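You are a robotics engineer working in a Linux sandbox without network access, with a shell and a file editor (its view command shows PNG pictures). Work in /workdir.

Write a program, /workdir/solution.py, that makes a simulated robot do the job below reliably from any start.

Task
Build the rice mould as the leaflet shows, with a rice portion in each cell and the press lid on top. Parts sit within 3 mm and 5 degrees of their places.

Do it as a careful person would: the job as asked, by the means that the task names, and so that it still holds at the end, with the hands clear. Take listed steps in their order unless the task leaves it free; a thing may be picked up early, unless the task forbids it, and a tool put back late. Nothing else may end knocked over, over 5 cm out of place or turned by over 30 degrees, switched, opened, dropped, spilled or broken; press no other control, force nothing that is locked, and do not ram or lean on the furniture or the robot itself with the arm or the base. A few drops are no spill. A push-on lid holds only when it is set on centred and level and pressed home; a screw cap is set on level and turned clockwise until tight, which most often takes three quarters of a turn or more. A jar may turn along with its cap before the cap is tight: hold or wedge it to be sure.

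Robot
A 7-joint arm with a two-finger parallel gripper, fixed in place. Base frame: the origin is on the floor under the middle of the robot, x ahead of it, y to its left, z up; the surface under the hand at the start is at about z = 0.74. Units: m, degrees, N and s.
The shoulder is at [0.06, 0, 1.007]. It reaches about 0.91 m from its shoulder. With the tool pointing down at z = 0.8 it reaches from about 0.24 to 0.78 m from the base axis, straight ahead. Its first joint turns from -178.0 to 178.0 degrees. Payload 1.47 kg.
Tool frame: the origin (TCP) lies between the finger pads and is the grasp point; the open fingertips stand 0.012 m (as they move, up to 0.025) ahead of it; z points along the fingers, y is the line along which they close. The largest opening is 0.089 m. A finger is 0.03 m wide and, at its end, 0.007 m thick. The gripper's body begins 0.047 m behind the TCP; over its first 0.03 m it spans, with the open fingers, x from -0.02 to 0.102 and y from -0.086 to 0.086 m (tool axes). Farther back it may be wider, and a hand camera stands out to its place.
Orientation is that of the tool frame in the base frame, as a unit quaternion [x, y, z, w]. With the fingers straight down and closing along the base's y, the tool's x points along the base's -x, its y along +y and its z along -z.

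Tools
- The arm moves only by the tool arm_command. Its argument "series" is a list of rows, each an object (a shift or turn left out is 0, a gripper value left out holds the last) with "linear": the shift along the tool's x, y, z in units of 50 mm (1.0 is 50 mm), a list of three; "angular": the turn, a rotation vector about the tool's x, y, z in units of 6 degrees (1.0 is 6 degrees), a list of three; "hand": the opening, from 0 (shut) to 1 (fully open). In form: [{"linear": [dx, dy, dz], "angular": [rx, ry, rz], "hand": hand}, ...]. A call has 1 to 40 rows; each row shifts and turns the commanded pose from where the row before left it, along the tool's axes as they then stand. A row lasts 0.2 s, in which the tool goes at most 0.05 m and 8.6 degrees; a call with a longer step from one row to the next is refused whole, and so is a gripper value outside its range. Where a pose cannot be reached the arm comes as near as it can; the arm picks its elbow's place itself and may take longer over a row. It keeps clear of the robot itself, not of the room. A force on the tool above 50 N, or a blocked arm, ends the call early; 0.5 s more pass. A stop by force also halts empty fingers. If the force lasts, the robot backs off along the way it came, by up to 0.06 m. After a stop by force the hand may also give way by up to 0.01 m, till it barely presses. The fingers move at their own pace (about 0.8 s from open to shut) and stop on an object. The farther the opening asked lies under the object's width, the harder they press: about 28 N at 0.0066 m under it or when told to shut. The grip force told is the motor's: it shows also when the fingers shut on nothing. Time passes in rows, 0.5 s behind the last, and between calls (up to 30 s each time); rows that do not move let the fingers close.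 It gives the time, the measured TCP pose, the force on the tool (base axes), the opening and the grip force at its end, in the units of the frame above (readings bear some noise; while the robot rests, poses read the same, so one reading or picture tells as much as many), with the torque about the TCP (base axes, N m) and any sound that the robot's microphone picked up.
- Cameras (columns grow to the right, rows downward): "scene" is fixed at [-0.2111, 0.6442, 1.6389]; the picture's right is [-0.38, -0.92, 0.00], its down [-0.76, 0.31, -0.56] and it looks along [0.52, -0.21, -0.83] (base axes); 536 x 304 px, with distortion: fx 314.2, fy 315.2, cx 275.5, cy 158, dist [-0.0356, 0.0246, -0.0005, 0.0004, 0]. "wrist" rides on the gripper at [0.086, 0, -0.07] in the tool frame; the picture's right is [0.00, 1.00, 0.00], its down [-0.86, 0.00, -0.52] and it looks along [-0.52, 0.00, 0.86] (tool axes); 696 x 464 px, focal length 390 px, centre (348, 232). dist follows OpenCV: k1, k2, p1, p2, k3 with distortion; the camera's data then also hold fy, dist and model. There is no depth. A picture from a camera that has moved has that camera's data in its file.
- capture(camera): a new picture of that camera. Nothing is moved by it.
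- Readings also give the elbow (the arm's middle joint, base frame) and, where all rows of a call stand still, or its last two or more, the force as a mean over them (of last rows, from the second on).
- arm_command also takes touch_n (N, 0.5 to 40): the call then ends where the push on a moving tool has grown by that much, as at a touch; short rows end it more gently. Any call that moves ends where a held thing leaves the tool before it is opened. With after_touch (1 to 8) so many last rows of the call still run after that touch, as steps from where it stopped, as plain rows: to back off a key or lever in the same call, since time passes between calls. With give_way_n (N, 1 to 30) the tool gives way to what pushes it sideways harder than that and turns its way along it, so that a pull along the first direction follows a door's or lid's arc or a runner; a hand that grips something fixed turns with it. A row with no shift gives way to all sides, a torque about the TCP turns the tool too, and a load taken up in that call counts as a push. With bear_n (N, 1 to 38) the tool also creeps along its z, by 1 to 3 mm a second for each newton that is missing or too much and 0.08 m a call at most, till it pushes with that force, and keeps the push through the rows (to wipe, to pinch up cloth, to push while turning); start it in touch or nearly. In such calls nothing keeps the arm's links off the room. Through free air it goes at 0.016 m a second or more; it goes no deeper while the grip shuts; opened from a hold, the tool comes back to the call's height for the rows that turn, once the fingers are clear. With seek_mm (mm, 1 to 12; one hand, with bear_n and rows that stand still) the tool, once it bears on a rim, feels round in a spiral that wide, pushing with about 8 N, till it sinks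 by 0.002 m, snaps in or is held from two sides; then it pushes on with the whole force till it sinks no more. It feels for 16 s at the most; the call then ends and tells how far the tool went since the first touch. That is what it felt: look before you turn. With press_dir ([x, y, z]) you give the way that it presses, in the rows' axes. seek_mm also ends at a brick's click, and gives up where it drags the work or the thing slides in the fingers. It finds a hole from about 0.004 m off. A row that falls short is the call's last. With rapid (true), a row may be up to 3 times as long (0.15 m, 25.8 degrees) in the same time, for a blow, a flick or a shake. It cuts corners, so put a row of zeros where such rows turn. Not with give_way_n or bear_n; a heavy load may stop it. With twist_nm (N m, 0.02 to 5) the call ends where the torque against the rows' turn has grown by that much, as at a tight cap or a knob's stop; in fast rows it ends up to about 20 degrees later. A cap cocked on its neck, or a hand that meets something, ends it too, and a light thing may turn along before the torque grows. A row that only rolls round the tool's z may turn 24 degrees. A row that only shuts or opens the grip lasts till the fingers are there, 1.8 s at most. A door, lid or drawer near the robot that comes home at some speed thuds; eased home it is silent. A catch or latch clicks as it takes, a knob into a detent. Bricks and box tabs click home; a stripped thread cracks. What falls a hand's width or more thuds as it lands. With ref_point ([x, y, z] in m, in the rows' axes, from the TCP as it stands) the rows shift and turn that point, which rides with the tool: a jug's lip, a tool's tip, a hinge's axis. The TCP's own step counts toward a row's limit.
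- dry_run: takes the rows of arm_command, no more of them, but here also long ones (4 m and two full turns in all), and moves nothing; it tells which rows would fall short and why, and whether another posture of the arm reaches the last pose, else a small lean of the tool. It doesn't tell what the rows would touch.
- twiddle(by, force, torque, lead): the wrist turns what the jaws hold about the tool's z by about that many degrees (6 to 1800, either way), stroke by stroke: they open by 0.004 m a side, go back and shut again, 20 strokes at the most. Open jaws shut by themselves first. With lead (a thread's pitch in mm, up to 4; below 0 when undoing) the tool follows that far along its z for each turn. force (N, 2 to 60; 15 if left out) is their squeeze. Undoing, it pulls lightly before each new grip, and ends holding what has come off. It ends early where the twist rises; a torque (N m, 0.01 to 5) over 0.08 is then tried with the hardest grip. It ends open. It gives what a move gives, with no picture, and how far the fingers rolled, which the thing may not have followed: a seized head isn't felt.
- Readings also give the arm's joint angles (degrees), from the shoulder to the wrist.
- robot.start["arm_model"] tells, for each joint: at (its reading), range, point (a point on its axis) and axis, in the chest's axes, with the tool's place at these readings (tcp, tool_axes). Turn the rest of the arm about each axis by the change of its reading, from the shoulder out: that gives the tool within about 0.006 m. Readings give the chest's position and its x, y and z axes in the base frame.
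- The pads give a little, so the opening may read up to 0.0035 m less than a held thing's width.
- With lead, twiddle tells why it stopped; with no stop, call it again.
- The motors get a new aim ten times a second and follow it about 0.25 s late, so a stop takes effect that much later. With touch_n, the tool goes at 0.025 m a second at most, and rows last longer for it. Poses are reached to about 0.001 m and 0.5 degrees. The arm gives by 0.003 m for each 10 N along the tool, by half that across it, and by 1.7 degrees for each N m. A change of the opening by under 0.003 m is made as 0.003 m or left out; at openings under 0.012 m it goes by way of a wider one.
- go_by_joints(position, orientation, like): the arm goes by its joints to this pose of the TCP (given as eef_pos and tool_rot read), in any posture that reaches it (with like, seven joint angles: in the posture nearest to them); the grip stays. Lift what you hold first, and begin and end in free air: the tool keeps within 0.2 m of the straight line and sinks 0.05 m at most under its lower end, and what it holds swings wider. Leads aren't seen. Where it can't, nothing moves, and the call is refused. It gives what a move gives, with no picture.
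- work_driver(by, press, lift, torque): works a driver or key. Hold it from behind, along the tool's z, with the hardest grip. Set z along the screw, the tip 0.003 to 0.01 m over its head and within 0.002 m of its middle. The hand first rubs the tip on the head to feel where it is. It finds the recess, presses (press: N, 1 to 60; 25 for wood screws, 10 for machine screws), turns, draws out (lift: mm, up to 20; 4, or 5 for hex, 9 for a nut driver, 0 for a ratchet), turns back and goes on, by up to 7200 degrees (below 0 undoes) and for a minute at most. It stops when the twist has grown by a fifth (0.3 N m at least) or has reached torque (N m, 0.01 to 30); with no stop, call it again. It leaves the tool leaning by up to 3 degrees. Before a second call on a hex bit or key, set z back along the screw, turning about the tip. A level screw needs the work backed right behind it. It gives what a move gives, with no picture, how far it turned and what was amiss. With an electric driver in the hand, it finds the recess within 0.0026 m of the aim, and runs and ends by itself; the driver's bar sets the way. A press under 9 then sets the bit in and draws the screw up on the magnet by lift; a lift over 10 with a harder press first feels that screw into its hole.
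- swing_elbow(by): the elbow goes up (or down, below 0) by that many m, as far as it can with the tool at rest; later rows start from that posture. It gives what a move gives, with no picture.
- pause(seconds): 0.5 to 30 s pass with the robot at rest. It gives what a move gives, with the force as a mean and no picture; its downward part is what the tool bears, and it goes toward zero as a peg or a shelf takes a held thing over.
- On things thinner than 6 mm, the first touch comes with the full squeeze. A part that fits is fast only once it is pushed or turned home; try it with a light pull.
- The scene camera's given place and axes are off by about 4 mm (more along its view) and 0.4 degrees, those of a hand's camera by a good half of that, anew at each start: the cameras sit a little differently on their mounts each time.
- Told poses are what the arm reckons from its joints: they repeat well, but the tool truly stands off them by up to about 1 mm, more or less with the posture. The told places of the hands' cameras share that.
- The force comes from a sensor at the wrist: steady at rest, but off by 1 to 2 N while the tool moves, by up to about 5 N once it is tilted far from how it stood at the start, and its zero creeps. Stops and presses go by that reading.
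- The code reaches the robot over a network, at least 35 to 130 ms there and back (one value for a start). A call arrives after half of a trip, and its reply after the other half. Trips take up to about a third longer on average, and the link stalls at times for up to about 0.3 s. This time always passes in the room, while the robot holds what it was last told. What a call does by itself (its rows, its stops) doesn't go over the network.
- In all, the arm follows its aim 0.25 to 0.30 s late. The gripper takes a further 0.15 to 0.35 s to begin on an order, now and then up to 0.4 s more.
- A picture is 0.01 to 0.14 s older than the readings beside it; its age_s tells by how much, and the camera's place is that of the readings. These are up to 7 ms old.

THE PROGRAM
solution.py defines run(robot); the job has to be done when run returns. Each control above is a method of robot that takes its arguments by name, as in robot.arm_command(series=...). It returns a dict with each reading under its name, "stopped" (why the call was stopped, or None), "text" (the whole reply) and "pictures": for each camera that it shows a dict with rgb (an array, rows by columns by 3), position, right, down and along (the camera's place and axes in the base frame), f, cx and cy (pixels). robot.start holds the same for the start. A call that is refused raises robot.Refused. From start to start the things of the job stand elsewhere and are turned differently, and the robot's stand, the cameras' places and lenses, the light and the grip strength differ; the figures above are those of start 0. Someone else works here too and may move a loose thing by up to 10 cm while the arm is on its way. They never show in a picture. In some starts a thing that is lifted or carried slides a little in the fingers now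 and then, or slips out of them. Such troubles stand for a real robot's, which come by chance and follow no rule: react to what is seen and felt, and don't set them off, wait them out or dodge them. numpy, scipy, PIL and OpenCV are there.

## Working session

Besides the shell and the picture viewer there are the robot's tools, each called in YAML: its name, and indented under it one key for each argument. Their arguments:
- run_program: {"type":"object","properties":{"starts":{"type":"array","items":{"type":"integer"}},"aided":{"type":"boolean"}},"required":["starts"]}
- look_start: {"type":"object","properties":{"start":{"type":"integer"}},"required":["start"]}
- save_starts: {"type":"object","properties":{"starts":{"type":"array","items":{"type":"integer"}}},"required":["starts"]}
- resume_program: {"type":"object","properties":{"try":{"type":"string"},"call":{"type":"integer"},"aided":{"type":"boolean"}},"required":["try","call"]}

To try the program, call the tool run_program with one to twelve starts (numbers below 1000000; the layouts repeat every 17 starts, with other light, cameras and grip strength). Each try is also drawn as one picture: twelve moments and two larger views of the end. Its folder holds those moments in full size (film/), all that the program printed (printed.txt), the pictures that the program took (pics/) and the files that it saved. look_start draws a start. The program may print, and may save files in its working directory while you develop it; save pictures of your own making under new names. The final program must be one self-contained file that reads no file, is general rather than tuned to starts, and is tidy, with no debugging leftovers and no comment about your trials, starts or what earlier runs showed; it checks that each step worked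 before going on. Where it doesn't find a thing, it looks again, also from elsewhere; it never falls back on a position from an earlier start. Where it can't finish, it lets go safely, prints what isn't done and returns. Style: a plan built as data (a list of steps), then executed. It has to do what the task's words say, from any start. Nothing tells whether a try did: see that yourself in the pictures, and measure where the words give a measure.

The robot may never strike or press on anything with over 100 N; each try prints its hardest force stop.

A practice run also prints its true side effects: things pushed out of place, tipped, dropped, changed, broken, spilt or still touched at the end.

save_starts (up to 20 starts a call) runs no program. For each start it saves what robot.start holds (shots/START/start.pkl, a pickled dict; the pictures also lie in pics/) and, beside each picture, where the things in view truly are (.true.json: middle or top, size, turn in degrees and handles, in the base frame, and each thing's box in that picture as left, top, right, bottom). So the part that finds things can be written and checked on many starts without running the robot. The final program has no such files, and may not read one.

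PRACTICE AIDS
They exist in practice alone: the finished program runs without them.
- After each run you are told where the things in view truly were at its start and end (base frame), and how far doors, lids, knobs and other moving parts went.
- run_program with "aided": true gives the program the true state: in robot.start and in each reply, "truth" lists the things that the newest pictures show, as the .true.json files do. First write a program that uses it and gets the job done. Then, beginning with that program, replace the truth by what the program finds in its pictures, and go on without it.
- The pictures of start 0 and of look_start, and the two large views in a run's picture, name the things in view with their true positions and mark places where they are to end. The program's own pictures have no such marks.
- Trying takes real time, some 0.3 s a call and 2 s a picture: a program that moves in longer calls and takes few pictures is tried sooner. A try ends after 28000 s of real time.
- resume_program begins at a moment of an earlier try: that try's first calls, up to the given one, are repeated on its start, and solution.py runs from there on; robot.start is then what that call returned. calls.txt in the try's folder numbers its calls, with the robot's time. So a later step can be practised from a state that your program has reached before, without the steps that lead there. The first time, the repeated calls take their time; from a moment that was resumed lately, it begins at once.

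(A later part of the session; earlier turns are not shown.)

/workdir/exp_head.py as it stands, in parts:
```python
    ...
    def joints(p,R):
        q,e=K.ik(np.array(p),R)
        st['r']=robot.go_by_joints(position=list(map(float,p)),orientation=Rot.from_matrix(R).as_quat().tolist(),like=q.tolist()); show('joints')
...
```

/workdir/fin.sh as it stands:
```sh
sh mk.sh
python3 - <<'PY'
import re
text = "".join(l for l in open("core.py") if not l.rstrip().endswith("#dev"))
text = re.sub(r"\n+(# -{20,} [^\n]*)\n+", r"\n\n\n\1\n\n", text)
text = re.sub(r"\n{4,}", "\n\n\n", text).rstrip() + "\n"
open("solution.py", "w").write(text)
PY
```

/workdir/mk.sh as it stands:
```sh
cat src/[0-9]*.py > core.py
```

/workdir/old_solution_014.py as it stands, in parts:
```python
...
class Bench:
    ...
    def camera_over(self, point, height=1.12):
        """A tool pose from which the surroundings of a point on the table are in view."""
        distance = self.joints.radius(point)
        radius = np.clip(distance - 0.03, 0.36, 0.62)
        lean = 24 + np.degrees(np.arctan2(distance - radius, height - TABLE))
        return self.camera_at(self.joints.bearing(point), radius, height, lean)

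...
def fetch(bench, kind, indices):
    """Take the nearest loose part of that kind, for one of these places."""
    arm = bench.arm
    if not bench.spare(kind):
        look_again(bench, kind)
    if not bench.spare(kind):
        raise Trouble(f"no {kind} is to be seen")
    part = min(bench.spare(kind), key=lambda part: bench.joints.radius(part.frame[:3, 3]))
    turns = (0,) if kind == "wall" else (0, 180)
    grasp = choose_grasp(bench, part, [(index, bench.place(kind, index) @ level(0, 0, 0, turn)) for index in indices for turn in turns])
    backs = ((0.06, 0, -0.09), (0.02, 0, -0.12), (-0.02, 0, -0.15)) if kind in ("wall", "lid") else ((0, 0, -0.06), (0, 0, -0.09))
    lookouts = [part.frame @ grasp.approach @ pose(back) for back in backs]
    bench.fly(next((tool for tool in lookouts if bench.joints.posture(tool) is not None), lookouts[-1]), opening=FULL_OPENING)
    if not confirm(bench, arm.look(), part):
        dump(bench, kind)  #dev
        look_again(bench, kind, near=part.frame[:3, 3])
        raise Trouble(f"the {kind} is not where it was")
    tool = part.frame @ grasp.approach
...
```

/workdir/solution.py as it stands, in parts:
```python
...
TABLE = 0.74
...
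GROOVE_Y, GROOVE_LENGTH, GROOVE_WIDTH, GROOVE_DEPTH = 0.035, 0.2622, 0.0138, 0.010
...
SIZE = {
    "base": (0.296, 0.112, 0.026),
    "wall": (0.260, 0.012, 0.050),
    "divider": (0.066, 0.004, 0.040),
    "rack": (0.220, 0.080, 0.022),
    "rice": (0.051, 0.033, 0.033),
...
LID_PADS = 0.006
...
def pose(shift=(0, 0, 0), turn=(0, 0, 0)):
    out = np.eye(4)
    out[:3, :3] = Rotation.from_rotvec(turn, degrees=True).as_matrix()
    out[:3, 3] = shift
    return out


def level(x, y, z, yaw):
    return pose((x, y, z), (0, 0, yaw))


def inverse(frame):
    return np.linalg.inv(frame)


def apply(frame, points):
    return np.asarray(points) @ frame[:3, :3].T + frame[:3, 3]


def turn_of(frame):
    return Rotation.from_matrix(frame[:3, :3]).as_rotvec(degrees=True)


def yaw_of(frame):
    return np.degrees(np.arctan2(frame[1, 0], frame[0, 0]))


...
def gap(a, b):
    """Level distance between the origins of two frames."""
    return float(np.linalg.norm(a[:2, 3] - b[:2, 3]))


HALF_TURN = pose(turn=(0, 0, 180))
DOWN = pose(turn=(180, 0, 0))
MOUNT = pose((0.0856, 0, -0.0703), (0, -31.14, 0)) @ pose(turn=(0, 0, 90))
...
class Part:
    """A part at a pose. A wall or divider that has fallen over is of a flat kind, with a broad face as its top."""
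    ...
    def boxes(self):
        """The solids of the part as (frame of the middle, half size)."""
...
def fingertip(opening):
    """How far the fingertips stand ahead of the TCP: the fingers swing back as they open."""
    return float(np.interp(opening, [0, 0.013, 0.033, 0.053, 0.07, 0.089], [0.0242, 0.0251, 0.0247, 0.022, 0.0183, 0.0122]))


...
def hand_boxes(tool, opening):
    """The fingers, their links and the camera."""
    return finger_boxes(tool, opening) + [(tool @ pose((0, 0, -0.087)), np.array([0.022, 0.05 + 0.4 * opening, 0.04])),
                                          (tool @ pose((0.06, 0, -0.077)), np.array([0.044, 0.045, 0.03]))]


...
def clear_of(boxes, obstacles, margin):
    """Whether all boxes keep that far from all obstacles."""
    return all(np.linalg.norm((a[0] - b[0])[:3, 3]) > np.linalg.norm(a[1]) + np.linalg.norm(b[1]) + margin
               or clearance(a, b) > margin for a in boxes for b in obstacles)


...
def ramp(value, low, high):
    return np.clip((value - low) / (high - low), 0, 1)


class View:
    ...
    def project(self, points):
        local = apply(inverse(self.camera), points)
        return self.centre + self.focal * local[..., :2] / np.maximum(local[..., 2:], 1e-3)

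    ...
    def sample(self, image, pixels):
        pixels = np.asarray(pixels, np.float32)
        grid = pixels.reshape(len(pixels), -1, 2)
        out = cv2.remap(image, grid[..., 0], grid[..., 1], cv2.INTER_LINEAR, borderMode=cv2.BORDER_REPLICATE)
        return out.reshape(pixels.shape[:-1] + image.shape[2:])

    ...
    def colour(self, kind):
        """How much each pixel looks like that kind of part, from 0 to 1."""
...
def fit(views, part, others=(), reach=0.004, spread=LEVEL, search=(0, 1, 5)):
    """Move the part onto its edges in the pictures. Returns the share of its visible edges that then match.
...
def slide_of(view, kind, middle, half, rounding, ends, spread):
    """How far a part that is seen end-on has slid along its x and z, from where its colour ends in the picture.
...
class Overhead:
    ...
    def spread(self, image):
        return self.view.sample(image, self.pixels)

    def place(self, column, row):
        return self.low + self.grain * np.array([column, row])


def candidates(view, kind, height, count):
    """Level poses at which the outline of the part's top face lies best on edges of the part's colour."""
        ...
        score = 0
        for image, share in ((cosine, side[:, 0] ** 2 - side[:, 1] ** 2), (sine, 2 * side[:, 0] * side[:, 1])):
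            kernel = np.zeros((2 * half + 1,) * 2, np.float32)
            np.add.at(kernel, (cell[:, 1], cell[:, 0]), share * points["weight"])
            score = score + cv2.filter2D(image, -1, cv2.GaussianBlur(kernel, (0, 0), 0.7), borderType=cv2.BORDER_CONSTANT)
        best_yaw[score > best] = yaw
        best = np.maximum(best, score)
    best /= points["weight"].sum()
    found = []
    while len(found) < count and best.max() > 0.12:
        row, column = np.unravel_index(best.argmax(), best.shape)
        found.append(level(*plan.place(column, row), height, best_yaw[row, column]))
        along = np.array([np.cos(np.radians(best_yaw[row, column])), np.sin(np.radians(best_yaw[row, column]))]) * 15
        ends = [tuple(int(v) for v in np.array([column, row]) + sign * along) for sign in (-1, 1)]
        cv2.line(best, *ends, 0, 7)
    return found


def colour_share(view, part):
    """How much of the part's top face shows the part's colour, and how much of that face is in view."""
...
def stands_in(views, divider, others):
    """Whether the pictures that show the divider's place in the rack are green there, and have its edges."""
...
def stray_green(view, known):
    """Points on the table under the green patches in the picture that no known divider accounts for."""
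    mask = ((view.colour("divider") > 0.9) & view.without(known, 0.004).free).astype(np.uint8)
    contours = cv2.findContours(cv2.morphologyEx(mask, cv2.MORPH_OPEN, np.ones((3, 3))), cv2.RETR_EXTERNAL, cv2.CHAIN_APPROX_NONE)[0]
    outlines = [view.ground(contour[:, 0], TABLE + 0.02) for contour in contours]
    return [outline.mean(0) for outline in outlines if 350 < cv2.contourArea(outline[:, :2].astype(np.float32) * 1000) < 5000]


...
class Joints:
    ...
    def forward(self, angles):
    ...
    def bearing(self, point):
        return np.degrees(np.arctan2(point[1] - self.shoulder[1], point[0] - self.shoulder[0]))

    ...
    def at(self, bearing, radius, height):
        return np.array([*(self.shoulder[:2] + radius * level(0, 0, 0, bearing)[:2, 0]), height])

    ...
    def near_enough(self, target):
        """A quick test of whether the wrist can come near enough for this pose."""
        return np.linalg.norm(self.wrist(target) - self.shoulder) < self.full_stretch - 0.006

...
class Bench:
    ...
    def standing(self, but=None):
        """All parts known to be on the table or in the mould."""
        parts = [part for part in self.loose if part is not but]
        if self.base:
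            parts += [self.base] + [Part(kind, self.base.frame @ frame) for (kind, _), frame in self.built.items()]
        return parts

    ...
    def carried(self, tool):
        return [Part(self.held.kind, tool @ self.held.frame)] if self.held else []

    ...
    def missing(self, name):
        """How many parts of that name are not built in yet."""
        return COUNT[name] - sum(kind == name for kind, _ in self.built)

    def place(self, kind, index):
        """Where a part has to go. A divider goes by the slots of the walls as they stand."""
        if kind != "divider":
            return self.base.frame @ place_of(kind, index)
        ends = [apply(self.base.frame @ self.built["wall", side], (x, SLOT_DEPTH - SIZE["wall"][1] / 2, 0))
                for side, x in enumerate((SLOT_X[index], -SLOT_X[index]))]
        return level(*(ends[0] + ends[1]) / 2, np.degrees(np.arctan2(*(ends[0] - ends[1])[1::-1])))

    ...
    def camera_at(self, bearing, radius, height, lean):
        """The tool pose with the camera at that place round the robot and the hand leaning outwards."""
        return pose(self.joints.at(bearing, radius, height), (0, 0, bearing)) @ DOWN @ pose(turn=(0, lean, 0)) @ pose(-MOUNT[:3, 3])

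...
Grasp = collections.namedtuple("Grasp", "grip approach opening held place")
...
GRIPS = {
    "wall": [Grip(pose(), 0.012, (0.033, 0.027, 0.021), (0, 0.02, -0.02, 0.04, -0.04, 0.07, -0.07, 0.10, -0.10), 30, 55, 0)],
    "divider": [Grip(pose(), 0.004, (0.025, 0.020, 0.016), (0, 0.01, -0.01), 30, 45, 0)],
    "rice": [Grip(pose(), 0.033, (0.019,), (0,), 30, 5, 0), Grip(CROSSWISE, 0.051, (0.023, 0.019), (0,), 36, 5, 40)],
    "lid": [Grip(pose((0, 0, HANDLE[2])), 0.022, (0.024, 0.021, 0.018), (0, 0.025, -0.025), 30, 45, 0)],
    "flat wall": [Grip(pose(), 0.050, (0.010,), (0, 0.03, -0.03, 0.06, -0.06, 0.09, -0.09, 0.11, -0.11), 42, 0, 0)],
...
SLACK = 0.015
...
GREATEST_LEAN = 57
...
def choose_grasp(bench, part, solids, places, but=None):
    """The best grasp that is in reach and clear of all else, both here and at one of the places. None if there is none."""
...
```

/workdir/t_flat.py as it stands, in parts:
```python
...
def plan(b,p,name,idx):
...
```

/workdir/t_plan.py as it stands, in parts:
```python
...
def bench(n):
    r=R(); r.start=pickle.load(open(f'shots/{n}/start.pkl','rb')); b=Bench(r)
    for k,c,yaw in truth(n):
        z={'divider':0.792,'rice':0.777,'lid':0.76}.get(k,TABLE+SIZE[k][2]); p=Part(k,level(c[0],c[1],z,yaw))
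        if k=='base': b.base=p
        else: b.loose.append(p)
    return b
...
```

```bash
cd /workdir && awk '{ if (length($0) > 120) c++ } END {print c}' solution.py; awk '{ if (length($0) > 120) print FNR": "$0 }' solution.py
```

```text
48
177: OUTLINES = {kind: np.concatenate(rim(rectangle(*SIZE[kind][:2]), WOOD)) for kind in ("wall", "flat wall", "rack", "lid")}
216:     return float(np.interp(opening, [0, 0.013, 0.033, 0.053, 0.07, 0.089], [0.0242, 0.0251, 0.0247, 0.022, 0.0183, 0.0122]))
224:         for width, thickness, low, high in ((0.030, 0.007, 0, 0.018), (0.032, 0.014, 0.018, 0.045), (0.036, 0.027, 0.043, 0.065)):
243:     return float((np.abs(axes @ (frame_a - frame_b)[:3, 3]) - np.abs(axes @ a.T) @ half_a - np.abs(axes @ b.T) @ half_b).max())
349:             like = ramp(warm, -0.15, -0.08) * ramp(-warm, -0.3, -0.15) * ramp(warm + yellow, 0.03, 0.1) * ramp(light, 0.4, 0.8)
414:         liking = self.strength * peak * np.exp(-0.5 * (self.offsets / window) ** 2) * (np.abs(self.offsets) <= 1.5 * window)
417:         offset = self.offsets[best] + self.STEP * np.clip(0.5 * (before - after) / np.minimum(before - 2 * at + after, -1e-6), -1, 1)
508:         runs = np.flatnonzero(filled[:-1] & ~filled[1:] & inside[1:] & (np.convolve(filled, np.ones(10))[:len(steps) - 1] > 9))
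520:     return slide_of(view, "divider", divider.frame @ pose(-Z * height / 2), (length / 2, height / 2), 0.0007, ends, spread)
541:         return np.r_[np.ravel([view.project(apply(base.frame, marks)) for view in views]) - np.ravel(pixels), 0.5 * scaled]
592:     weight = cv2.dilate(plan.spread(view.colour(kind) * view.free), np.ones((5, 5))) * cv2.erode(plan.free.astype(np.uint8), np.ones((5, 5)))
607:             score = score + cv2.filter2D(image, -1, cv2.GaussianBlur(kernel, (0, 0), 0.7), borderType=cv2.BORDER_CONSTANT)
649:     ends = [across & (sign * scan.points["at"][:, 0] > min(SIZE[part.kind][0], GROOVE_LENGTH) / 2 - 0.002) for sign in (-1, 1)]
661:     for frame in candidates(view, kind, floor + SIZE[kind][2] + LID_PADS * (kind == "lid"), 10 if kind.endswith("wall") else 4):
670:             if quality > 0.65 and share > 0.6 and in_view > 0.55 and ends and abs(part.frame[2, 3] - frame[2, 3]) < 0.012:
743:             shares.append(view.sample(cv2.dilate(view.colour("divider"), np.ones((9, 9))), view.project(points[seen])).mean())
752:     contours = cv2.findContours(cv2.morphologyEx(mask, cv2.MORPH_OPEN, np.ones((3, 3))), cv2.RETR_EXTERNAL, cv2.CHAIN_APPROX_NONE)[0]
754:     return [outline.mean(0) for outline in outlines if 350 < cv2.contourArea(outline[:, :2].astype(np.float32) * 1000) < 5000]
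758:     """The pose of a fallen divider near that point: the one that covers the most green and the least else in all pictures."""
766:     turns = Rotation.from_quat(random.normal(size=(24000, 4)) * np.repeat([(1, 1, 1, 1), (0.03, 0.03, 1, 1)], 12000, axis=0))
780:     part = Part("flat divider", (frame if frame[2, 2] > 0 else frame @ DOWN) @ pose((0, 0, SIZE["flat divider"][2] / 2)))
866:         """A cost for poses near the end of the last joint's range; infinite if one is out of reach or folds the arm up."""
929:             count = int(np.ceil(max(np.linalg.norm(change[:3, 3]) / step, np.linalg.norm(turn_of(change)) / turn) - 1e-6))
962:             way = [self.joints.forward(np.radians(between))[0] for between in np.linspace(self.reading["joint angles"], angles, 12)]
1043:         return not self.missing("wall") and abs(self.built["wall", 0][1, 3] - self.built["wall", 1][1, 3] - 2 * GROOVE_Y) > 0.0035
1082:         return pose(self.joints.at(bearing, radius, height), (0, 0, bearing)) @ DOWN @ pose(turn=(0, lean, 0)) @ pose(-MOUNT[:3, 3])
1088:         return self.camera_at(self.joints.bearing(point), radius, height, 24 + np.degrees(np.arctan2(distance - radius, height - TABLE)))
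1115:                     if abs(wrap(yaw_of(base.frame) - yaw_of(self.base.frame))) < 90 and colour_share(view, base)[0] > 0.15]
1121:         return [(quality, part) for quality, part in found if not any(board.covers(part.frame[:3, 3], -0.01) for board in boards)]
1153:             self.loose += [one for one in slots if stands_in(views, one, [rack] + [other for other in slots if other is not one])]
1169:         points = [point for view in views for point in stray_green(view, known) if np.linalg.norm((point - near)[:2]) < within]
1191:         walls = {index: Part(kind, self.base.frame @ frame) for (kind, index), frame in self.built.items() if kind == "wall"}
1234:     "wall": [Grip(pose(), 0.012, (0.033, 0.027, 0.021), (0, 0.02, -0.02, 0.04, -0.04, 0.07, -0.07, 0.10, -0.10), 30, 55, 0)],
1252:     options = [(grip.cost + 250 * abs(along) + 0.7 * abs(pitch) + abs(roll) + 700 * (grip.bites[0] - bite), solid, grip, along, pitch, roll, bite)
1253:                for solid in solids for grip in GRIPS[solid.kind] for along, bite in itertools.product(grip.offsets, grip.bites)
1256:         (cos_roll, cos_pitch), (sin_roll, sin_pitch) = np.cos(np.radians([roll, pitch])), np.sin(np.radians([roll, pitch]))
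1259:         if kept < 0.003 or frame[2, :3] @ (sin_pitch, -sin_roll * cos_pitch, cos_roll * cos_pitch) < np.cos(np.radians(GREATEST_LEAN)):
1266:         yield [Grasp(grip, inverse(part.frame) @ tool @ turn, span + SLACK, Part(solid.kind, inverse(hold @ turn)), None)
1281:     """The best grasp that is in reach and clear of all else, both here and at one of the places. None if there is none."""
1293:             overlooks = (inverse(grasp.held.frame) @ MOUNT)[2, 3] > (0.04 if grasp.held.kind in ("wall", "lid") else 0.02)
1294:             if not (overlooks and joints.near_enough(tool) and clear_of(hand_boxes(pose(), 0)[-1:], grasp.held.boxes(), 0.006)
1312:         bench.loose += [other for other in seen if all(gap(other.frame, known.frame) > 0.025 for known in bench.spare("rice"))]
1404:     """Places where a flat part can lie with a long edge standing out over the side of something, as (that thing, pose on it)."""
1428:         grasp = choose_grasp(bench, part, [part], [(on_it @ turn, laid.frame @ turn) for turn in (np.eye(4), HALF_TURN)])
1433:             if fit([view], seen, bench.carried(view.tool) + [p for p in bench.standing(but=ledge) if p is not ledge], reach=0.008) > 0.6:
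1465: STATIONS = {"wall": ((0.07, 0, 0.07), (0, 0, 0.02)), "divider": ((0, 0, 0.055),), "rice": ((0, 0, 0.06),), "lid": ((0, 0.13, 0.08),)}
1516:     tools = [bench.place(kind, index) @ level(0, 0, 0, turn) @ inverse(bench.held.frame) for turn in (0, 180)[:1 + (kind != "wall")]]
1628:         tool = min((place @ level(0, 0, fingertip(0.012) - 0.006, turn) @ DOWN for turn in (0, 180)), key=bench.joints.strain)
```

```bash
cd /workdir && cp -r src src_ctx5 && cp solution.py sol_before_wrap.py && cat > wrap.py <<'EOF'
import glob
files = {p: open(p).read() for p in sorted(glob.glob('src/[0-9]*.py'))}
def s(old, new):
    hits = [p for p, t in files.items() if old in t]
    assert len(hits) == 1 and files[hits[0]].count(old) == 1, (old, hits)
    files[hits[0]] = files[hits[0]].replace(old, new)
s('''WOOD)) for kind in ("wall", "flat wall", "rack", "lid")}''', '''WOOD))
            for kind in ("wall", "flat wall", "rack", "lid")}''')
s('''    return float(np.interp(opening, [0, 0.013, 0.033, 0.053, 0.07, 0.089], [0.0242, 0.0251, 0.0247, 0.022, 0.0183, 0.0122]))''',
'''    return float(np.interp(opening, [0, 0.013, 0.033, 0.053, 0.07, 0.089],
                           [0.0242, 0.0251, 0.0247, 0.022, 0.0183, 0.0122]))''')
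s('''(0.032, 0.014, 0.018, 0.045), (0.036, 0.027, 0.043, 0.065)):''', '''(0.032, 0.014, 0.018, 0.045),
                                            (0.036, 0.027, 0.043, 0.065)):''')
s('''    return float((np.abs(axes @ (frame_a - frame_b)[:3, 3]) - np.abs(axes @ a.T) @ half_a - np.abs(axes @ b.T) @ half_b).max())''',
'''    apart = np.abs(axes @ (frame_a - frame_b)[:3, 3])
    return float((apart - np.abs(axes @ a.T) @ half_a - np.abs(axes @ b.T) @ half_b).max())''')
s('''            like = ramp(warm, -0.15, -0.08) * ramp(-warm, -0.3, -0.15) * ramp(warm + yellow, 0.03, 0.1) * ramp(light, 0.4, 0.8)''',
'''            like = (ramp(warm, -0.15, -0.08) * ramp(-warm, -0.3, -0.15) * ramp(warm + yellow, 0.03, 0.1)
                    * ramp(light, 0.4, 0.8))''')
s('''        liking = self.strength * peak * np.exp(-0.5 * (self.offsets / window) ** 2) * (np.abs(self.offsets) <= 1.5 * window)''',
'''        inside = np.abs(self.offsets) <= 1.5 * window
        liking = self.strength * peak * np.exp(-0.5 * (self.offsets / window) ** 2) * inside''')
s('''        offset = self.offsets[best] + self.STEP * np.clip(0.5 * (before - after) / np.minimum(before - 2 * at + after, -1e-6), -1, 1)''',
'''        between = 0.5 * (before - after) / np.minimum(before - 2 * at + after, -1e-6)
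        offset = self.offsets[best] + self.STEP * np.clip(between, -1, 1)''')
s('''        runs = np.flatnonzero(filled[:-1] & ~filled[1:] & inside[1:] & (np.convolve(filled, np.ones(10))[:len(steps) - 1] > 9))''',
'''        solid = np.convolve(filled, np.ones(10))[:len(steps) - 1] > 9
        runs = np.flatnonzero(filled[:-1] & ~filled[1:] & inside[1:] & solid)''')
s('''    return slide_of(view, "divider", divider.frame @ pose(-Z * height / 2), (length / 2, height / 2), 0.0007, ends, spread)''',
'''    middle = divider.frame @ pose(-Z * height / 2)
    return slide_of(view, "divider", middle, (length / 2, height / 2), 0.0007, ends, spread)''')
s('''        return np.r_[np.ravel([view.project(apply(base.frame, marks)) for view in views]) - np.ravel(pixels), 0.5 * scaled]''',
'''        expected = [view.project(apply(base.frame, marks)) for view in views]
        return np.r_[np.ravel(expected) - np.ravel(pixels), 0.5 * scaled]''')
s('''    weight = cv2.dilate(plan.spread(view.colour(kind) * view.free), np.ones((5, 5))) * cv2.erode(plan.free.astype(np.uint8), np.ones((5, 5)))''',
'''    weight = (cv2.dilate(plan.spread(view.colour(kind) * view.free), np.ones((5, 5)))
              * cv2.erode(plan.free.astype(np.uint8), np.ones((5, 5))))''')
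s('''            score = score + cv2.filter2D(image, -1, cv2.GaussianBlur(kernel, (0, 0), 0.7), borderType=cv2.BORDER_CONSTANT)''',
'''            kernel = cv2.GaussianBlur(kernel, (0, 0), 0.7)
            score = score + cv2.filter2D(image, -1, kernel, borderType=cv2.BORDER_CONSTANT)''')
s('''    ends = [across & (sign * scan.points["at"][:, 0] > min(SIZE[part.kind][0], GROOVE_LENGTH) / 2 - 0.002) for sign in (-1, 1)]''',
'''    outer = min(SIZE[part.kind][0], GROOVE_LENGTH) / 2 - 0.002
    ends = [across & (sign * scan.points["at"][:, 0] > outer) for sign in (-1, 1)]''')
s('''    found = []
    for frame in candidates(view, kind, floor + SIZE[kind][2] + LID_PADS * (kind == "lid"), 10 if kind.endswith("wall") else 4):''',
'''    found, top = [], floor + SIZE[kind][2] + LID_PADS * (kind == "lid")
    for frame in candidates(view, kind, top, 10 if kind.endswith("wall") else 4):''')
s('''ends and abs(part.frame[2, 3] - frame[2, 3]) < 0.012:
                part.frame = level(*part.frame[:2, 3], frame[2, 3], yaw_of(part.frame))''', '''ends and abs(part.frame[2, 3] - top) < 0.012:
                part.frame = level(*part.frame[:2, 3], top, yaw_of(part.frame))''')
s('''            shares.append(view.sample(cv2.dilate(view.colour("divider"), np.ones((9, 9))), view.project(points[seen])).mean())''',
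'''            green = cv2.dilate(view.colour("divider"), np.ones((9, 9)))
            shares.append(view.sample(green, view.project(points[seen])).mean())''')
s('''    contours = cv2.findContours(cv2.morphologyEx(mask, cv2.MORPH_OPEN, np.ones((3, 3))), cv2.RETR_EXTERNAL, cv2.CHAIN_APPROX_NONE)[0]''',
'''    mask = cv2.morphologyEx(mask, cv2.MORPH_OPEN, np.ones((3, 3)))
    contours = cv2.findContours(mask, cv2.RETR_EXTERNAL, cv2.CHAIN_APPROX_NONE)[0]''')
s('''    return [outline.mean(0) for outline in outlines if 350''', '''    return [outline.mean(0) for outline in outlines
            if 350''')
s('''"""The pose of a fallen divider near that point: the one that covers the most green and the least else in all pictures."""''',
'''"""A fallen divider near that point, posed to cover the most green and the least else in all pictures."""''')
s('''    turns = Rotation.from_quat(random.normal(size=(24000, 4)) * np.repeat([(1, 1, 1, 1), (0.03, 0.03, 1, 1)], 12000, axis=0))''',
'''    any_or_level = np.repeat([(1, 1, 1, 1), (0.03, 0.03, 1, 1)], 12000, axis=0)
    turns = Rotation.from_quat(random.normal(size=(24000, 4)) * any_or_level)''')
s('''    part = Part("flat divider", (frame if frame[2, 2] > 0 else frame @ DOWN) @ pose((0, 0, SIZE["flat divider"][2] / 2)))''',
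'''    face_up = frame if frame[2, 2] > 0 else frame @ DOWN
    part = Part("flat divider", face_up @ pose((0, 0, SIZE["flat divider"][2] / 2)))''')
s('''"""A cost for poses near the end of the last joint's range; infinite if one is out of reach or folds the arm up."""''',
'''"""A cost for poses near the end of the last joint's range; infinite if one is too far or too near."""''')
s('''            count = int(np.ceil(max(np.linalg.norm(change[:3, 3]) / step, np.linalg.norm(turn_of(change)) / turn) - 1e-6))
            aims += [last @ pose(change[:3, 3] * k / count, turn_of(change) * k / count) for k in range(1, count + 1)]''',
'''            shift, twist = change[:3, 3], turn_of(change)
            count = int(np.ceil(max(np.linalg.norm(shift) / step, np.linalg.norm(twist) / turn) - 1e-6))
            aims += [last @ pose(shift * k / count, twist * k / count) for k in range(1, count + 1)]''')
s('''            way = [self.joints.forward(np.radians(between))[0] for between in np.linspace(self.reading["joint angles"], angles, 12)]''',
'''            way = [self.joints.forward(np.radians(between))[0]
                   for between in np.linspace(self.reading["joint angles"], angles, 12)]''')
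s('''        return not self.missing("wall") and abs(self.built["wall", 0][1, 3] - self.built["wall", 1][1, 3] - 2 * GROOVE_Y) > 0.0035''',
'''        if self.missing("wall"):
            return False
        return abs(self.built["wall", 0][1, 3] - self.built["wall", 1][1, 3] - 2 * GROOVE_Y) > 0.0035''')
s('''        return pose(self.joints.at(bearing, radius, height), (0, 0, bearing)) @ DOWN @ pose(turn=(0, lean, 0)) @ pose(-MOUNT[:3, 3])''',
'''        eye = pose(self.joints.at(bearing, radius, height), (0, 0, bearing))
        return eye @ DOWN @ pose(turn=(0, lean, 0)) @ pose(-MOUNT[:3, 3])''')
s('''        return self.camera_at(self.joints.bearing(point), radius, height, 24 + np.degrees(np.arctan2(distance - radius, height - TABLE)))''',
'''        lean = 24 + np.degrees(np.arctan2(distance - radius, height - TABLE))
        return self.camera_at(self.joints.bearing(point), radius, height, lean)''')
s('''< 90 and colour_share(view, base)[0] > 0.15]''', '''< 90
                    and colour_share(view, base)[0] > 0.15]''')
s('''for quality, part in found if not any(board''', '''for quality, part in found
                if not any(board''')
s('''[one for one in slots if stands_in(''', '''[one for one in slots
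                           if stands_in(''')
s('''stray_green(view, known) if np.linalg.norm((point - near)''', '''stray_green(view, known)
                  if np.linalg.norm((point - near)''')
s('''Part(kind, self.base.frame @ frame) for (kind, index), frame in self.built.items() if kind == "wall"}''', '''Part(kind, self.base.frame @ frame)
                 for (kind, index), frame in self.built.items() if kind == "wall"}''')
s('''(0.033, 0.027, 0.021), (0, 0.02, -0.02, 0.04, -0.04, 0.07, -0.07, 0.10, -0.10), 30, 55, 0)],''', '''(0.033, 0.027, 0.021),
                  (0, 0.02, -0.02, 0.04, -0.04, 0.07, -0.07, 0.10, -0.10), 30, 55, 0)],''')
s('''(grip.bites[0] - bite), solid, grip, along, pitch, roll, bite)
               for solid in solids for grip in GRIPS[solid.kind] for along, bite''', '''(grip.bites[0] - bite),
                solid, grip, along, pitch, roll, bite)
               for solid in solids for grip in GRIPS[solid.kind]
               for along, bite''')
s('''        (cos_roll, cos_pitch), (sin_roll, sin_pitch) = np.cos(np.radians([roll, pitch])), np.sin(np.radians([roll, pitch]))''',
'''        angles = np.radians([roll, pitch])
        (cos_roll, cos_pitch), (sin_roll, sin_pitch) = np.cos(angles), np.sin(angles)''')
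s('''        if kept < 0.003 or frame[2, :3] @ (sin_pitch, -sin_roll * cos_pitch, cos_roll * cos_pitch) < np.cos(np.radians(GREATEST_LEAN)):''',
'''        upright = frame[2, :3] @ (sin_pitch, -sin_roll * cos_pitch, cos_roll * cos_pitch)
        if kept < 0.003 or upright < np.cos(np.radians(GREATEST_LEAN)):''')
s('''        yield [Grasp(grip, inverse(part.frame) @ tool @ turn, span + SLACK, Part(solid.kind, inverse(hold @ turn)), None)''',
'''        approach = inverse(part.frame) @ tool
        yield [Grasp(grip, approach @ turn, span + SLACK, Part(solid.kind, inverse(hold @ turn)), None)''')
s('''"""The best grasp that is in reach and clear of all else, both here and at one of the places. None if there is none."""''',
'''"""The best grasp that is in reach and clear of all else, both here and at one of the places, or None."""''')
s('''            overlooks = (inverse(grasp.held.frame) @ MOUNT)[2, 3] > (0.04 if grasp.held.kind in ("wall", "lid") else 0.02)
            if not (overlooks and joints.near_enough(tool) and clear_of(hand_boxes(pose(), 0)[-1:], grasp.held.boxes(), 0.006)
''', '''            eye_height = (inverse(grasp.held.frame) @ MOUNT)[2, 3]
            if not (eye_height > (0.04 if grasp.held.kind in ("wall", "lid") else 0.02) and joints.near_enough(tool)
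                    and clear_of(hand_boxes(pose(), 0)[-1:], grasp.held.boxes(), 0.006)
''')
s('''[other for other in seen if all(gap(''', '''[other for other in seen
                        if all(gap(''')
s('''"""Places where a flat part can lie with a long edge standing out over the side of something, as (that thing, pose on it)."""''',
'''"""Places where a flat part can lie with a long edge out over a thing's side, as (that thing, pose on it)."""''')
s('''        grasp = choose_grasp(bench, part, [part], [(on_it @ turn, laid.frame @ turn) for turn in (np.eye(4), HALF_TURN)])''',
'''        either_way = [(on_it @ turn, laid.frame @ turn) for turn in (np.eye(4), HALF_TURN)]
        grasp = choose_grasp(bench, part, [part], either_way)''')
s('''            if fit([view], seen, bench.carried(view.tool) + [p for p in bench.standing(but=ledge) if p is not ledge], reach=0.008) > 0.6:''',
'''            others = bench.carried(view.tool) + [other for other in bench.standing() if other is not ledge]
            if fit([view], seen, others, reach=0.008) > 0.6:''')
s('''"divider": ((0, 0, 0.055),), "rice"''', '''"divider": ((0, 0, 0.055),),
            "rice"''')
s('''    tools = [bench.place(kind, index) @ level(0, 0, 0, turn) @ inverse(bench.held.frame) for turn in (0, 180)[:1 + (kind != "wall")]]''',
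'''    turns = (0,) if kind == "wall" else (0, 180)
    tools = [bench.place(kind, index) @ level(0, 0, 0, turn) @ inverse(bench.held.frame) for turn in turns]''')
s('''        tool = min((place @ level(0, 0, fingertip(0.012) - 0.006, turn) @ DOWN for turn in (0, 180)), key=bench.joints.strain)''',
'''        tools = [place @ level(0, 0, fingertip(0.012) - 0.006, turn) @ DOWN for turn in (0, 180)]
        tool = min(tools, key=bench.joints.strain)''')
for p, t in files.items():
    open(p, 'w').write(t)
EOF
python3 wrap.py && sh fin.sh && python3 -c "import ast;ast.parse(open('solution.py').read())" && awk '{ if (length($0) > 120) print FNR": "$0 }' solution.py; OMP_NUM_THREADS=1 python3 -c "import solution; print(len(solution.PLAN))"; diff sol_before_wrap.py solution.py | grep -c '^>'
```

```text
16
93
```

run_program:
  starts: [100,101,102,103,104,105,106,107,108,109,110,111]

```text
start 100: the program ran to its end; ended at 453 s after 316 calls; force stops 0; side effects: none; picture: runs/027_start100/film.png
truly, at the start (base frame, m): mould base middle [0.593, -0.049, 0.753], turned -79.0 degrees; slotted wall middle [0.807, 0.28, 0.765], turned -97.0 degrees; slotted wall middle [0.667, 0.279, 0.765], turned 91.0 degrees; divider middle [0.582, 0.366, 0.772], turned -102.0 degrees; divider middle [0.575, 0.33, 0.772], turned -102.0 degrees; divider middle [0.568, 0.295, 0.772], turned -102.0 degrees; divider middle [0.56, 0.26, 0.772], turned -102.0 degrees; divider middle [0.553, 0.225, 0.772], turned -102.0 degrees; divider middle [0.546, 0.189, 0.772], turned -102.0 degrees; rice portion middle [0.494, -0.324, 0.76], turned -78.0 degrees; rice portion middle [0.509, -0.392, 0.76], turned -78.0 degrees; rice portion middle [0.524, -0.461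, 0.76], turned -78.0 degrees; rice portion middle [0.581, -0.34, 0.76], turned -78.0 degrees; rice portion middle [0.596, -0.409, 0.76], turned -78.0 degrees; press lid middle [0.779, -0.017, 0.764], turned 77.0 degrees; divider rack middle [0.564, 0.278, 0.751], turned -102.0 degrees
truly, at the end (base frame, m): mould base middle [0.593, -0.049, 0.753], turned -79.0 degrees; slotted wall middle [0.559, -0.057, 0.781], turned 101.0 degrees; slotted wall middle [0.627, -0.043, 0.781], turned -79.0 degrees; divider middle [0.616, -0.163, 0.786], turned -79.0 degrees; press lid middle [0.594, -0.05, 0.824], turned 101.0 degrees; divider rack middle [0.564, 0.277, 0.751], turned -102.0 degrees; red tray middle [0.549, -0.384, 0.745], turned -78.0 degrees; mould leaflet middle [1.01, 0.065, 0.873], turned -83.0 degrees

start 101: the program ran to its end; ended at 445 s after 311 calls; force stops 0; side effects: none; picture: runs/027_start101/film.png
truly, at the start (base frame, m): mould base middle [0.499, -0.044, 0.753], turned 49.0 degrees; slotted wall middle [0.722, 0.261, 0.765], turned -96.0 degrees; slotted wall middle [0.614, 0.292, 0.765], turned 103.0 degrees; divider middle [0.478, 0.347, 0.772], turned -96.0 degrees; divider middle [0.474, 0.312, 0.772], turned -96.0 degrees; divider middle [0.47, 0.276, 0.772], turned -96.0 degrees; divider middle [0.466, 0.24, 0.772], turned -96.0 degrees; divider middle [0.462, 0.204, 0.772], turned -96.0 degrees; divider middle [0.459, 0.168, 0.772], turned -96.0 degrees; rice portion middle [0.543, -0.3, 0.76], turned -105.0 degrees; rice portion middle [0.525, -0.367, 0.76], turned -105.0 degrees; rice portion middle [0.507, -0.435, 0.76], turned -105.0 degrees; rice portion middle [0.613, -0.355, 0.76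], turned -105.0 degrees; rice portion middle [0.595, -0.422, 0.76], turned -105.0 degrees; press lid middle [0.766, -0.161, 0.764], turned 96.0 degrees; red tray middle [0.565, -0.378, 0.745], turned -105.0 degrees
truly, at the end (base frame, m): mould base middle [0.499, -0.044, 0.753], turned 49.0 degrees; slotted wall middle [0.525, -0.067, 0.781], turned -131.0 degrees; slotted wall middle [0.473, -0.021, 0.781], turned 49.0 degrees; press lid middle [0.499, -0.044, 0.824], turned 49.0 degrees; divider rack middle [0.468, 0.254, 0.751], turned -96.0 degrees; red tray middle [0.565, -0.378, 0.745], turned -105.0 degrees

start 102: the program ran to its end; ended at 510 s after 346 calls; force stops 0; side effects: none; picture: runs/027_start102/film.png
truly, at the start (base frame, m): mould base middle [0.353, 0.315, 0.753], turned -56.0 degrees; slotted wall middle [0.33, 0.713, 0.765], turned -55.0 degrees; slotted wall middle [0.261, 0.631, 0.765], turned 149.0 degrees; divider middle [0.121, 0.64, 0.772], turned -46.0 degrees; divider middle [0.146, 0.614, 0.772], turned -46.0 degrees; divider middle [0.171, 0.588, 0.772], turned -46.0 degrees; divider middle [0.196, 0.562, 0.772], turned -46.0 degrees; divider middle [0.221, 0.536, 0.772], turned -46.0 degrees; divider middle [0.246, 0.51, 0.772], turned -46.0 degrees; rice portion middle [0.645, 0.139, 0.76], turned -18.0 degrees; rice portion middle [0.711, 0.117, 0.76], turned -18.0 degrees; rice portion middle [0.778, 0.096, 0.76], turned -18.0 degrees; rice portion middle [0.703, 0.206, 0.76], turned -18.0 degrees; rice portion middle [0.77, 0.185, 0.76], turned -18.0 degrees; press lid middle [0.536, 0.483, 0.764], turned 118.0 degrees; divider rack middle [0.183, 0.575, 0.751], turned -46.0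 degrees
truly, at the end (base frame, m): mould base middle [0.353, 0.315, 0.753], turned -56.0 degrees; slotted wall middle [0.381, 0.334, 0.781], turned -56.0 degrees; slotted wall middle [0.324, 0.295, 0.781], turned 124.0 degrees; divider middle [0.417, 0.219, 0.786], turned -56.0 degrees; press lid middle [0.353, 0.314, 0.824], turned 124.0 degrees; divider rack middle [0.185, 0.573, 0.751], turned -47.0 degrees
divider 4: a move was stopped: stopped in row 1: the held thing left the tool; the commanded pose is now the measured one

start 103: the program ran to its end; ended at 1030 s after 669 calls; force stops 0; side effects: none; picture: runs/027_start103/film.png
truly, at the start (base frame, m): mould base middle [0.38, 0.035, 0.753], turned -142.0 degrees; slotted wall middle [0.673, 0.37, 0.765], turned -74.0 degrees; slotted wall middle [0.585, 0.39, 0.765], turned 95.0 degrees; divider middle [0.407, 0.403, 0.772], turned -84.0 degrees; divider middle [0.411, 0.367, 0.772], turned -84.0 degrees; divider middle [0.415, 0.332, 0.772], turned -84.0 degrees; divider middle [0.419, 0.296, 0.772], turned -84.0 degrees; divider middle [0.423, 0.26, 0.772], turned -84.0 degrees; divider middle [0.427, 0.224, 0.772], turned -84.0 degrees; rice portion middle [0.587, -0.19, 0.76], turned -124.0 degrees; rice portion middle [0.547, -0.248, 0.76], turned -124.0 degrees; rice portion middle [0.508, -0.305, 0.76], turned -124.0 degrees; rice portion middle [0.635, -0.265, 0.76], turned -124.0 degrees; rice portion middle [0.596, -0.322, 0.76], turned -124.0 degrees; press lid middle [0.628, 0.047, 0.764], turned -104.0 degrees; divider rack middle [0.417, 0.314, 0.751], turned -84.0 degrees
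truly, at the end (base frame, m): mould base middle [0.38, 0.035, 0.753], turned -142.0 degrees; slotted wall middle [0.358, 0.062, 0.781], turned 38.0 degrees; slotted wall middle [0.403, 0.006, 0.781], turned -142.0 degrees; divider middle [0.29, -0.036, 0.786], turned -142.0 degrees; press lid middle [0.382, 0.034, 0.824], turned 39.0 degrees
press lid: the lid does not sit in its place
press lid: the base is not where it was
press lid: the base is not where it was
press lid: no lid can be found and taken
press lid: no lid can be found and taken
press lid: no lid can be found and taken
press lid: no lid can be found and taken
Not done: press lid

start 104: the program ran to its end; ended at 453 s after 317 calls; force stops 0; side effects: none; picture: runs/027_start104/film.png
truly, at the start (base frame, m): mould base middle [0.534, -0.006, 0.753], turned -73.0 degrees; slotted wall middle [0.775, 0.32, 0.765], turned -91.0 degrees; slotted wall middle [0.66, 0.345, 0.765], turned 85.0 degrees; divider middle [0.561, 0.385, 0.772], turned -101.0 degrees; divider middle [0.554, 0.35, 0.772], turned -101.0 degrees; divider middle [0.547, 0.315, 0.772], turned -101.0 degrees; divider middle [0.54, 0.279, 0.772], turned -101.0 degrees; divider middle [0.533, 0.244, 0.772], turned -101.0 degrees; divider middle [0.526, 0.209, 0.772], turned -101.0 degrees; rice portion middle [0.538, -0.263, 0.76], turned -114.0 degrees; rice portion middle [0.51, -0.327, 0.76], turned -114.0 degrees; rice portion middle [0.481, -0.391, 0.76], turned -114.0 degrees; rice portion middle [0.599, -0.328, 0.76], turned -114.0 degrees; rice portion middle [0.57, -0.392, 0.76], turned -114.0 degrees; press lid middle [0.75, 0.013, 0.764], turned -103.0 degrees; red tray middle [0.547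, -0.344, 0.745], turned -114.0 degrees
truly, at the end (base frame, m): mould base middle [0.534, -0.006, 0.753], turned -73.0 degrees; slotted wall middle [0.501, -0.016, 0.781], turned 107.0 degrees; slotted wall middle [0.567, 0.004, 0.781], turned -73.0 degrees; divider middle [0.5, 0.104, 0.786], turned -73.0 degrees; press lid middle [0.534, -0.006, 0.824], turned 107.0 degrees; divider rack middle [0.543, 0.295, 0.751], turned -101.0 degrees; red tray middle [0.547, -0.344, 0.745], turned -114.0 degrees; mould leaflet middle [0.965, 0.108, 0.873], turned -93.0 degrees

start 105: the program ran to its end; ended at 451 s after 327 calls; force stops 0; side effects: none; picture: runs/027_start105/film.png
truly, at the start (base frame, m): mould base middle [0.493, -0.064, 0.753], turned 10.0 degrees; slotted wall middle [0.716, 0.339, 0.765], turned -90.0 degrees; slotted wall middle [0.615, 0.339, 0.765], turned 74.0 degrees; divider middle [0.457, 0.39, 0.772], turned -77.0 degrees; divider middle [0.466, 0.355, 0.772], turned -77.0 degrees; divider middle [0.474, 0.32, 0.772], turned -77.0 degrees; divider middle [0.482, 0.285, 0.772], turned -77.0 degrees; divider middle [0.491, 0.25, 0.772], turned -77.0 degrees; divider middle [0.499, 0.215, 0.772], turned -77.0 degrees; rice portion middle [0.537, -0.236, 0.76], turned -91.0 degrees; rice portion middle [0.536, -0.306, 0.76], turned -91.0 degrees; rice portion middle [0.535, -0.376, 0.76], turned -91.0 degrees; rice portion middle [0.618, -0.272, 0.76], turned -91.0 degrees; rice portion middle [0.617, -0.342, 0.76], turned -91.0 degrees; press lid middle [0.585, 0.105, 0.764], turned -10.0 degrees; red tray middle [0.577, -0.307, 0.745], turned -91.0 degrees
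truly, at the end (base frame, m): mould base middle [0.493, -0.064, 0.753], turned 10.0 degrees; slotted wall middle [0.499, -0.098, 0.781], turned -170.0 degrees; slotted wall middle [0.487, -0.03, 0.781], turned 10.0 degrees; press lid middle [0.494, -0.064, 0.824], turned 10.0 degrees; red tray middle [0.577, -0.307, 0.745], turned -91.0 degrees
press lid: the fingers met something on their way to the lid

start 106: the program ran to its end; ended at 479 s after 317 calls; force stops 0; side effects: none; picture: runs/027_start106/film.png
truly, at the start (base frame, m): mould base middle [0.433, 0.116, 0.753], turned 175.0 degrees; slotted wall middle [0.683, 0.365, 0.765], turned -113.0 degrees; slotted wall middle [0.575, 0.341, 0.765], turned 91.0 degrees; divider middle [0.495, 0.478, 0.772], turned -109.0 degrees; divider middle [0.483, 0.444, 0.772], turned -109.0 degrees; divider middle [0.471, 0.41, 0.772], turned -109.0 degrees; divider middle [0.46, 0.376, 0.772], turned -109.0 degrees; divider middle [0.448, 0.342, 0.772], turned -109.0 degrees; divider middle [0.436, 0.308, 0.772], turned -109.0 degrees; rice portion middle [0.538, -0.165, 0.76], turned -86.0 degrees; rice portion middle [0.543, -0.234, 0.76], turned -86.0 degrees; rice portion middle [0.548, -0.304, 0.76], turned -86.0 degrees; rice portion middle [0.622, -0.193, 0.76], turned -86.0 degrees; rice portion middle [0.627, -0.263, 0.76], turned -86.0 degrees; press lid middle [0.682, 0.059, 0.764], turned -79.0 degrees; divider rack middle [0.466, 0.393, 0.751], turned -109.0 degrees
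truly, at the end (base frame, m): mould base middle [0.433, 0.116, 0.753], turned 175.0 degrees; slotted wall middle [0.43, 0.081, 0.781], turned 175.0 degrees; slotted wall middle [0.436, 0.15, 0.781], turned -5.0 degrees; press lid middle [0.433, 0.116, 0.824], turned -5.0 degrees; divider rack middle [0.465, 0.391, 0.751], turned -109.0 degrees

start 107: the program ran to its end; ended at 484 s after 337 calls; force stops 0; side effects: none; picture: runs/027_start107/film.png
truly, at the start (base frame, m): mould base middle [0.46, 0.059, 0.753], turned -94.0 degrees; slotted wall middle [0.593, 0.335, 0.765], turned -87.0 degrees; slotted wall middle [0.659, 0.336, 0.765], turned 76.0 degrees; divider middle [0.348, 0.458, 0.772], turned -82.0 degrees; divider middle [0.353, 0.422, 0.772], turned -82.0 degrees; divider middle [0.358, 0.386, 0.772], turned -82.0 degrees; divider middle [0.363, 0.351, 0.772], turned -82.0 degrees; divider middle [0.368, 0.315, 0.772], turned -82.0 degrees; divider middle [0.373, 0.279, 0.772], turned -82.0 degrees; rice portion middle [0.389, -0.196, 0.76], turned -87.0 degrees; rice portion middle [0.393, -0.266, 0.76], turned -87.0 degrees; rice portion middle [0.396, -0.336, 0.76], turned -87.0 degrees; rice portion middle [0.473, -0.227, 0.76], turned -87.0 degrees; rice portion middle [0.476, -0.297, 0.76], turned -87.0 degrees; press lid middle [0.616, -0.055, 0.764], turned -79.0 degrees; divider rack middle [0.36, 0.369, 0.751], turned -82.0 degrees
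truly, at the end (base frame, m): mould base middle [0.46, 0.059, 0.753], turned -94.0 degrees; slotted wall middle [0.495, 0.056, 0.781], turned -94.0 degrees; slotted wall middle [0.426, 0.061, 0.781], turned 86.0 degrees; divider middle [0.452, -0.056, 0.786], turned -94.0 degrees; press lid middle [0.461, 0.059, 0.824], turned 86.0 degrees; red tray middle [0.434, -0.264, 0.745], turned -87.0 degrees; divider rack middle [0.36, 0.369, 0.751], turned -82.0 degrees; mould leaflet middle [0.879, -0.043, 0.873], turned -83.0 degrees
press lid: a move was stopped: stopped in row 3: the held thing left the tool; the commanded pose is now the measured one
press lid: a move was stopped: the held thing left the tool; the commanded pose is now the measured one

start 108: the program ran to its end; ended at 547 s after 363 calls; force stops 0; side effects: none; picture: runs/027_start108/film.png
truly, at the start (base frame, m): mould base middle [0.534, 0.026, 0.753], turned -22.0 degrees; slotted wall middle [0.853, 0.356, 0.765], turned -112.0 degrees; slotted wall middle [0.735, 0.375, 0.765], turned 89.0 degrees; divider middle [0.602, 0.425, 0.772], turned -127.0 degrees; divider middle [0.58, 0.396, 0.772], turned -127.0 degrees; divider middle [0.559, 0.367, 0.772], turned -127.0 degrees; divider middle [0.538, 0.338, 0.772], turned -127.0 degrees; divider middle [0.516, 0.309, 0.772], turned -127.0 degrees; divider middle [0.495, 0.28, 0.772], turned -127.0 degrees; rice portion middle [0.667, -0.174, 0.76], turned -110.0 degrees; rice portion middle [0.642, -0.24, 0.76], turned -110.0 degrees; rice portion middle [0.618, -0.305, 0.76], turned -110.0 degrees; rice portion middle [0.731, -0.235, 0.76], turned -110.0 degrees; rice portion middle [0.707, -0.301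, 0.76], turned -110.0 degrees; press lid middle [0.785, 0.081, 0.764], turned -82.0 degrees; red tray middle [0.681, -0.254, 0.745], turned -110.0 degrees
truly, at the end (base frame, m): mould base middle [0.534, 0.026, 0.753], turned -22.0 degrees; slotted wall middle [0.548, 0.058, 0.781], turned -22.0 degrees; press lid middle [0.535, 0.026, 0.824], turned -22.0 degrees; divider rack middle [0.547, 0.351, 0.751], turned -127.0 degrees; red tray middle [0.681, -0.254, 0.745], turned -110.0 degrees
divider 4: a move was stopped: the held thing left the tool; the commanded pose is now the measured one

start 109: the program ran to its end; ended at 458 s after 318 calls; force stops 0; side effects: none; picture: runs/027_start109/film.png
truly, at the start (base frame, m): mould base middle [0.59, 0.057, 0.753], turned 12.0 degrees; slotted wall middle [0.632, 0.408, 0.765], turned -84.0 degrees; slotted wall middle [0.587, 0.359, 0.765], turned 92.0 degrees; divider middle [0.509, 0.46, 0.772], turned -107.0 degrees; divider middle [0.498, 0.425, 0.772], turned -107.0 degrees; divider middle [0.488, 0.391, 0.772], turned -107.0 degrees; divider middle [0.477, 0.356, 0.772], turned -107.0 degrees; divider middle [0.466, 0.322, 0.772], turned -107.0 degrees; divider middle [0.455, 0.288, 0.772], turned -107.0 degrees; rice portion middle [0.516, -0.163, 0.76], turned -63.0 degrees; rice portion middle [0.547, -0.226, 0.76], turned -63.0 degrees; rice portion middle [0.578, -0.289, 0.76], turned -63.0 degrees; rice portion middle [0.605, -0.158, 0.76], turned -63.0 degrees; rice portion middle [0.636, -0.221, 0.76], turned -63.0 degrees; press lid middle [0.723, 0.342, 0.764], turned 84.0 degrees; red tray middle [0.584, -0.208, 0.745], turned -63.0 degrees
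truly, at the end (base frame, m): mould base middle [0.59, 0.057, 0.753], turned 12.0 degrees; slotted wall middle [0.596, 0.023, 0.781], turned -168.0 degrees; slotted wall middle [0.582, 0.09, 0.781], turned 12.0 degrees; press lid middle [0.59, 0.057, 0.824], turned 12.0 degrees; red tray middle [0.584, -0.208, 0.745], turned -63.0 degrees; mould leaflet middle [0.916, 0.017, 0.873], turned -92.0 degrees; divider rack middle [0.482, 0.374, 0.751], turned -107.0 degrees

start 110: the program ran to its end; ended at 484 s after 321 calls; force stops 0; side effects: none; picture: runs/027_start110/film.png
truly, at the start (base frame, m): mould base middle [0.392, -0.055, 0.753], turned 65.0 degrees; slotted wall middle [0.625, 0.248, 0.765], turned -93.0 degrees; slotted wall middle [0.582, 0.275, 0.765], turned 90.0 degrees; divider middle [0.435, 0.326, 0.772], turned -88.0 degrees; divider middle [0.437, 0.29, 0.772], turned -88.0 degrees; divider middle [0.438, 0.254, 0.772], turned -88.0 degrees; divider middle [0.439, 0.218, 0.772], turned -88.0 degrees; divider middle [0.441, 0.182, 0.772], turned -88.0 degrees; divider middle [0.442, 0.146, 0.772], turned -88.0 degrees; rice portion middle [0.415, -0.308, 0.76], turned -103.0 degrees; rice portion middle [0.399, -0.377, 0.76], turned -103.0 degrees; rice portion middle [0.382, -0.445, 0.76], turned -103.0 degrees; rice portion middle [0.486, -0.362, 0.76], turned -103.0 degrees; rice portion middle [0.47, -0.43, 0.76], turned -103.0 degrees; press lid middle [0.608, -0.087, 0.764], turned -107.0 degrees; divider rack middle [0.439, 0.236, 0.751], turned -88.0 degrees
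truly, at the end (base frame, m): mould base middle [0.392, -0.055, 0.753], turned 65.0 degrees; slotted wall middle [0.36, -0.04, 0.781], turned 65.0 degrees; slotted wall middle [0.423, -0.07, 0.781], turned -115.0 degrees; divider middle [0.344, -0.159, 0.786], turned -115.0 degrees; press lid middle [0.393, -0.055, 0.824], turned -115.0 degrees; divider rack middle [0.439, 0.235, 0.751], turned -88.0 degrees; red tray middle [0.438, -0.386, 0.745], turned -103.0 degrees
divider 3: the divider has to come in the other way round

start 111: the program ran to its end; ended at 538 s after 354 calls; force stops 0; side effects: none; picture: runs/027_start111/film.png
truly, at the start (base frame, m): mould base middle [0.671, -0.049, 0.753], turned -100.0 degrees; slotted wall middle [0.893, 0.226, 0.765], turned -88.0 degrees; slotted wall middle [0.811, 0.294, 0.765], turned 68.0 degrees; divider middle [0.662, 0.341, 0.772], turned -96.0 degrees; divider middle [0.659, 0.305, 0.772], turned -96.0 degrees; divider middle [0.655, 0.269, 0.772], turned -96.0 degrees; divider middle [0.651, 0.234, 0.772], turned -96.0 degrees; divider middle [0.647, 0.198, 0.772], turned -96.0 degrees; divider middle [0.644, 0.162, 0.772], turned -96.0 degrees; rice portion middle [0.545, -0.293, 0.76], turned -87.0 degrees; rice portion middle [0.548, -0.363, 0.76], turned -87.0 degrees; rice portion middle [0.552, -0.433, 0.76], turned -87.0 degrees; rice portion middle [0.628, -0.324, 0.76], turned -87.0 degrees; rice portion middle [0.632, -0.394, 0.76], turned -87.0 degrees; press lid middle [0.86, -0.074, 0.764], turned -95.0 degrees; red tray middle [0.589, -0.361, 0.745], turned -87.0 degrees
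truly, at the end (base frame, m): mould base middle [0.671, -0.049, 0.753], turned -100.0 degrees; slotted wall middle [0.705, -0.055, 0.781], turned -100.0 degrees; slotted wall middle [0.637, -0.043, 0.781], turned 80.0 degrees; divider middle [0.651, -0.162, 0.786], turned -100.0 degrees; press lid middle [0.671, -0.049, 0.824], turned 79.0 degrees; divider rack middle [0.653, 0.251, 0.751], turned -96.0 degrees; red tray middle [0.589, -0.361, 0.745], turned -87.0 degrees; mould leaflet middle [1.071, -0.155, 0.873], turned -87.0 degrees
rice portion 2: the rice is not where it was
rice portion 2: the rice is not in the fingers
```

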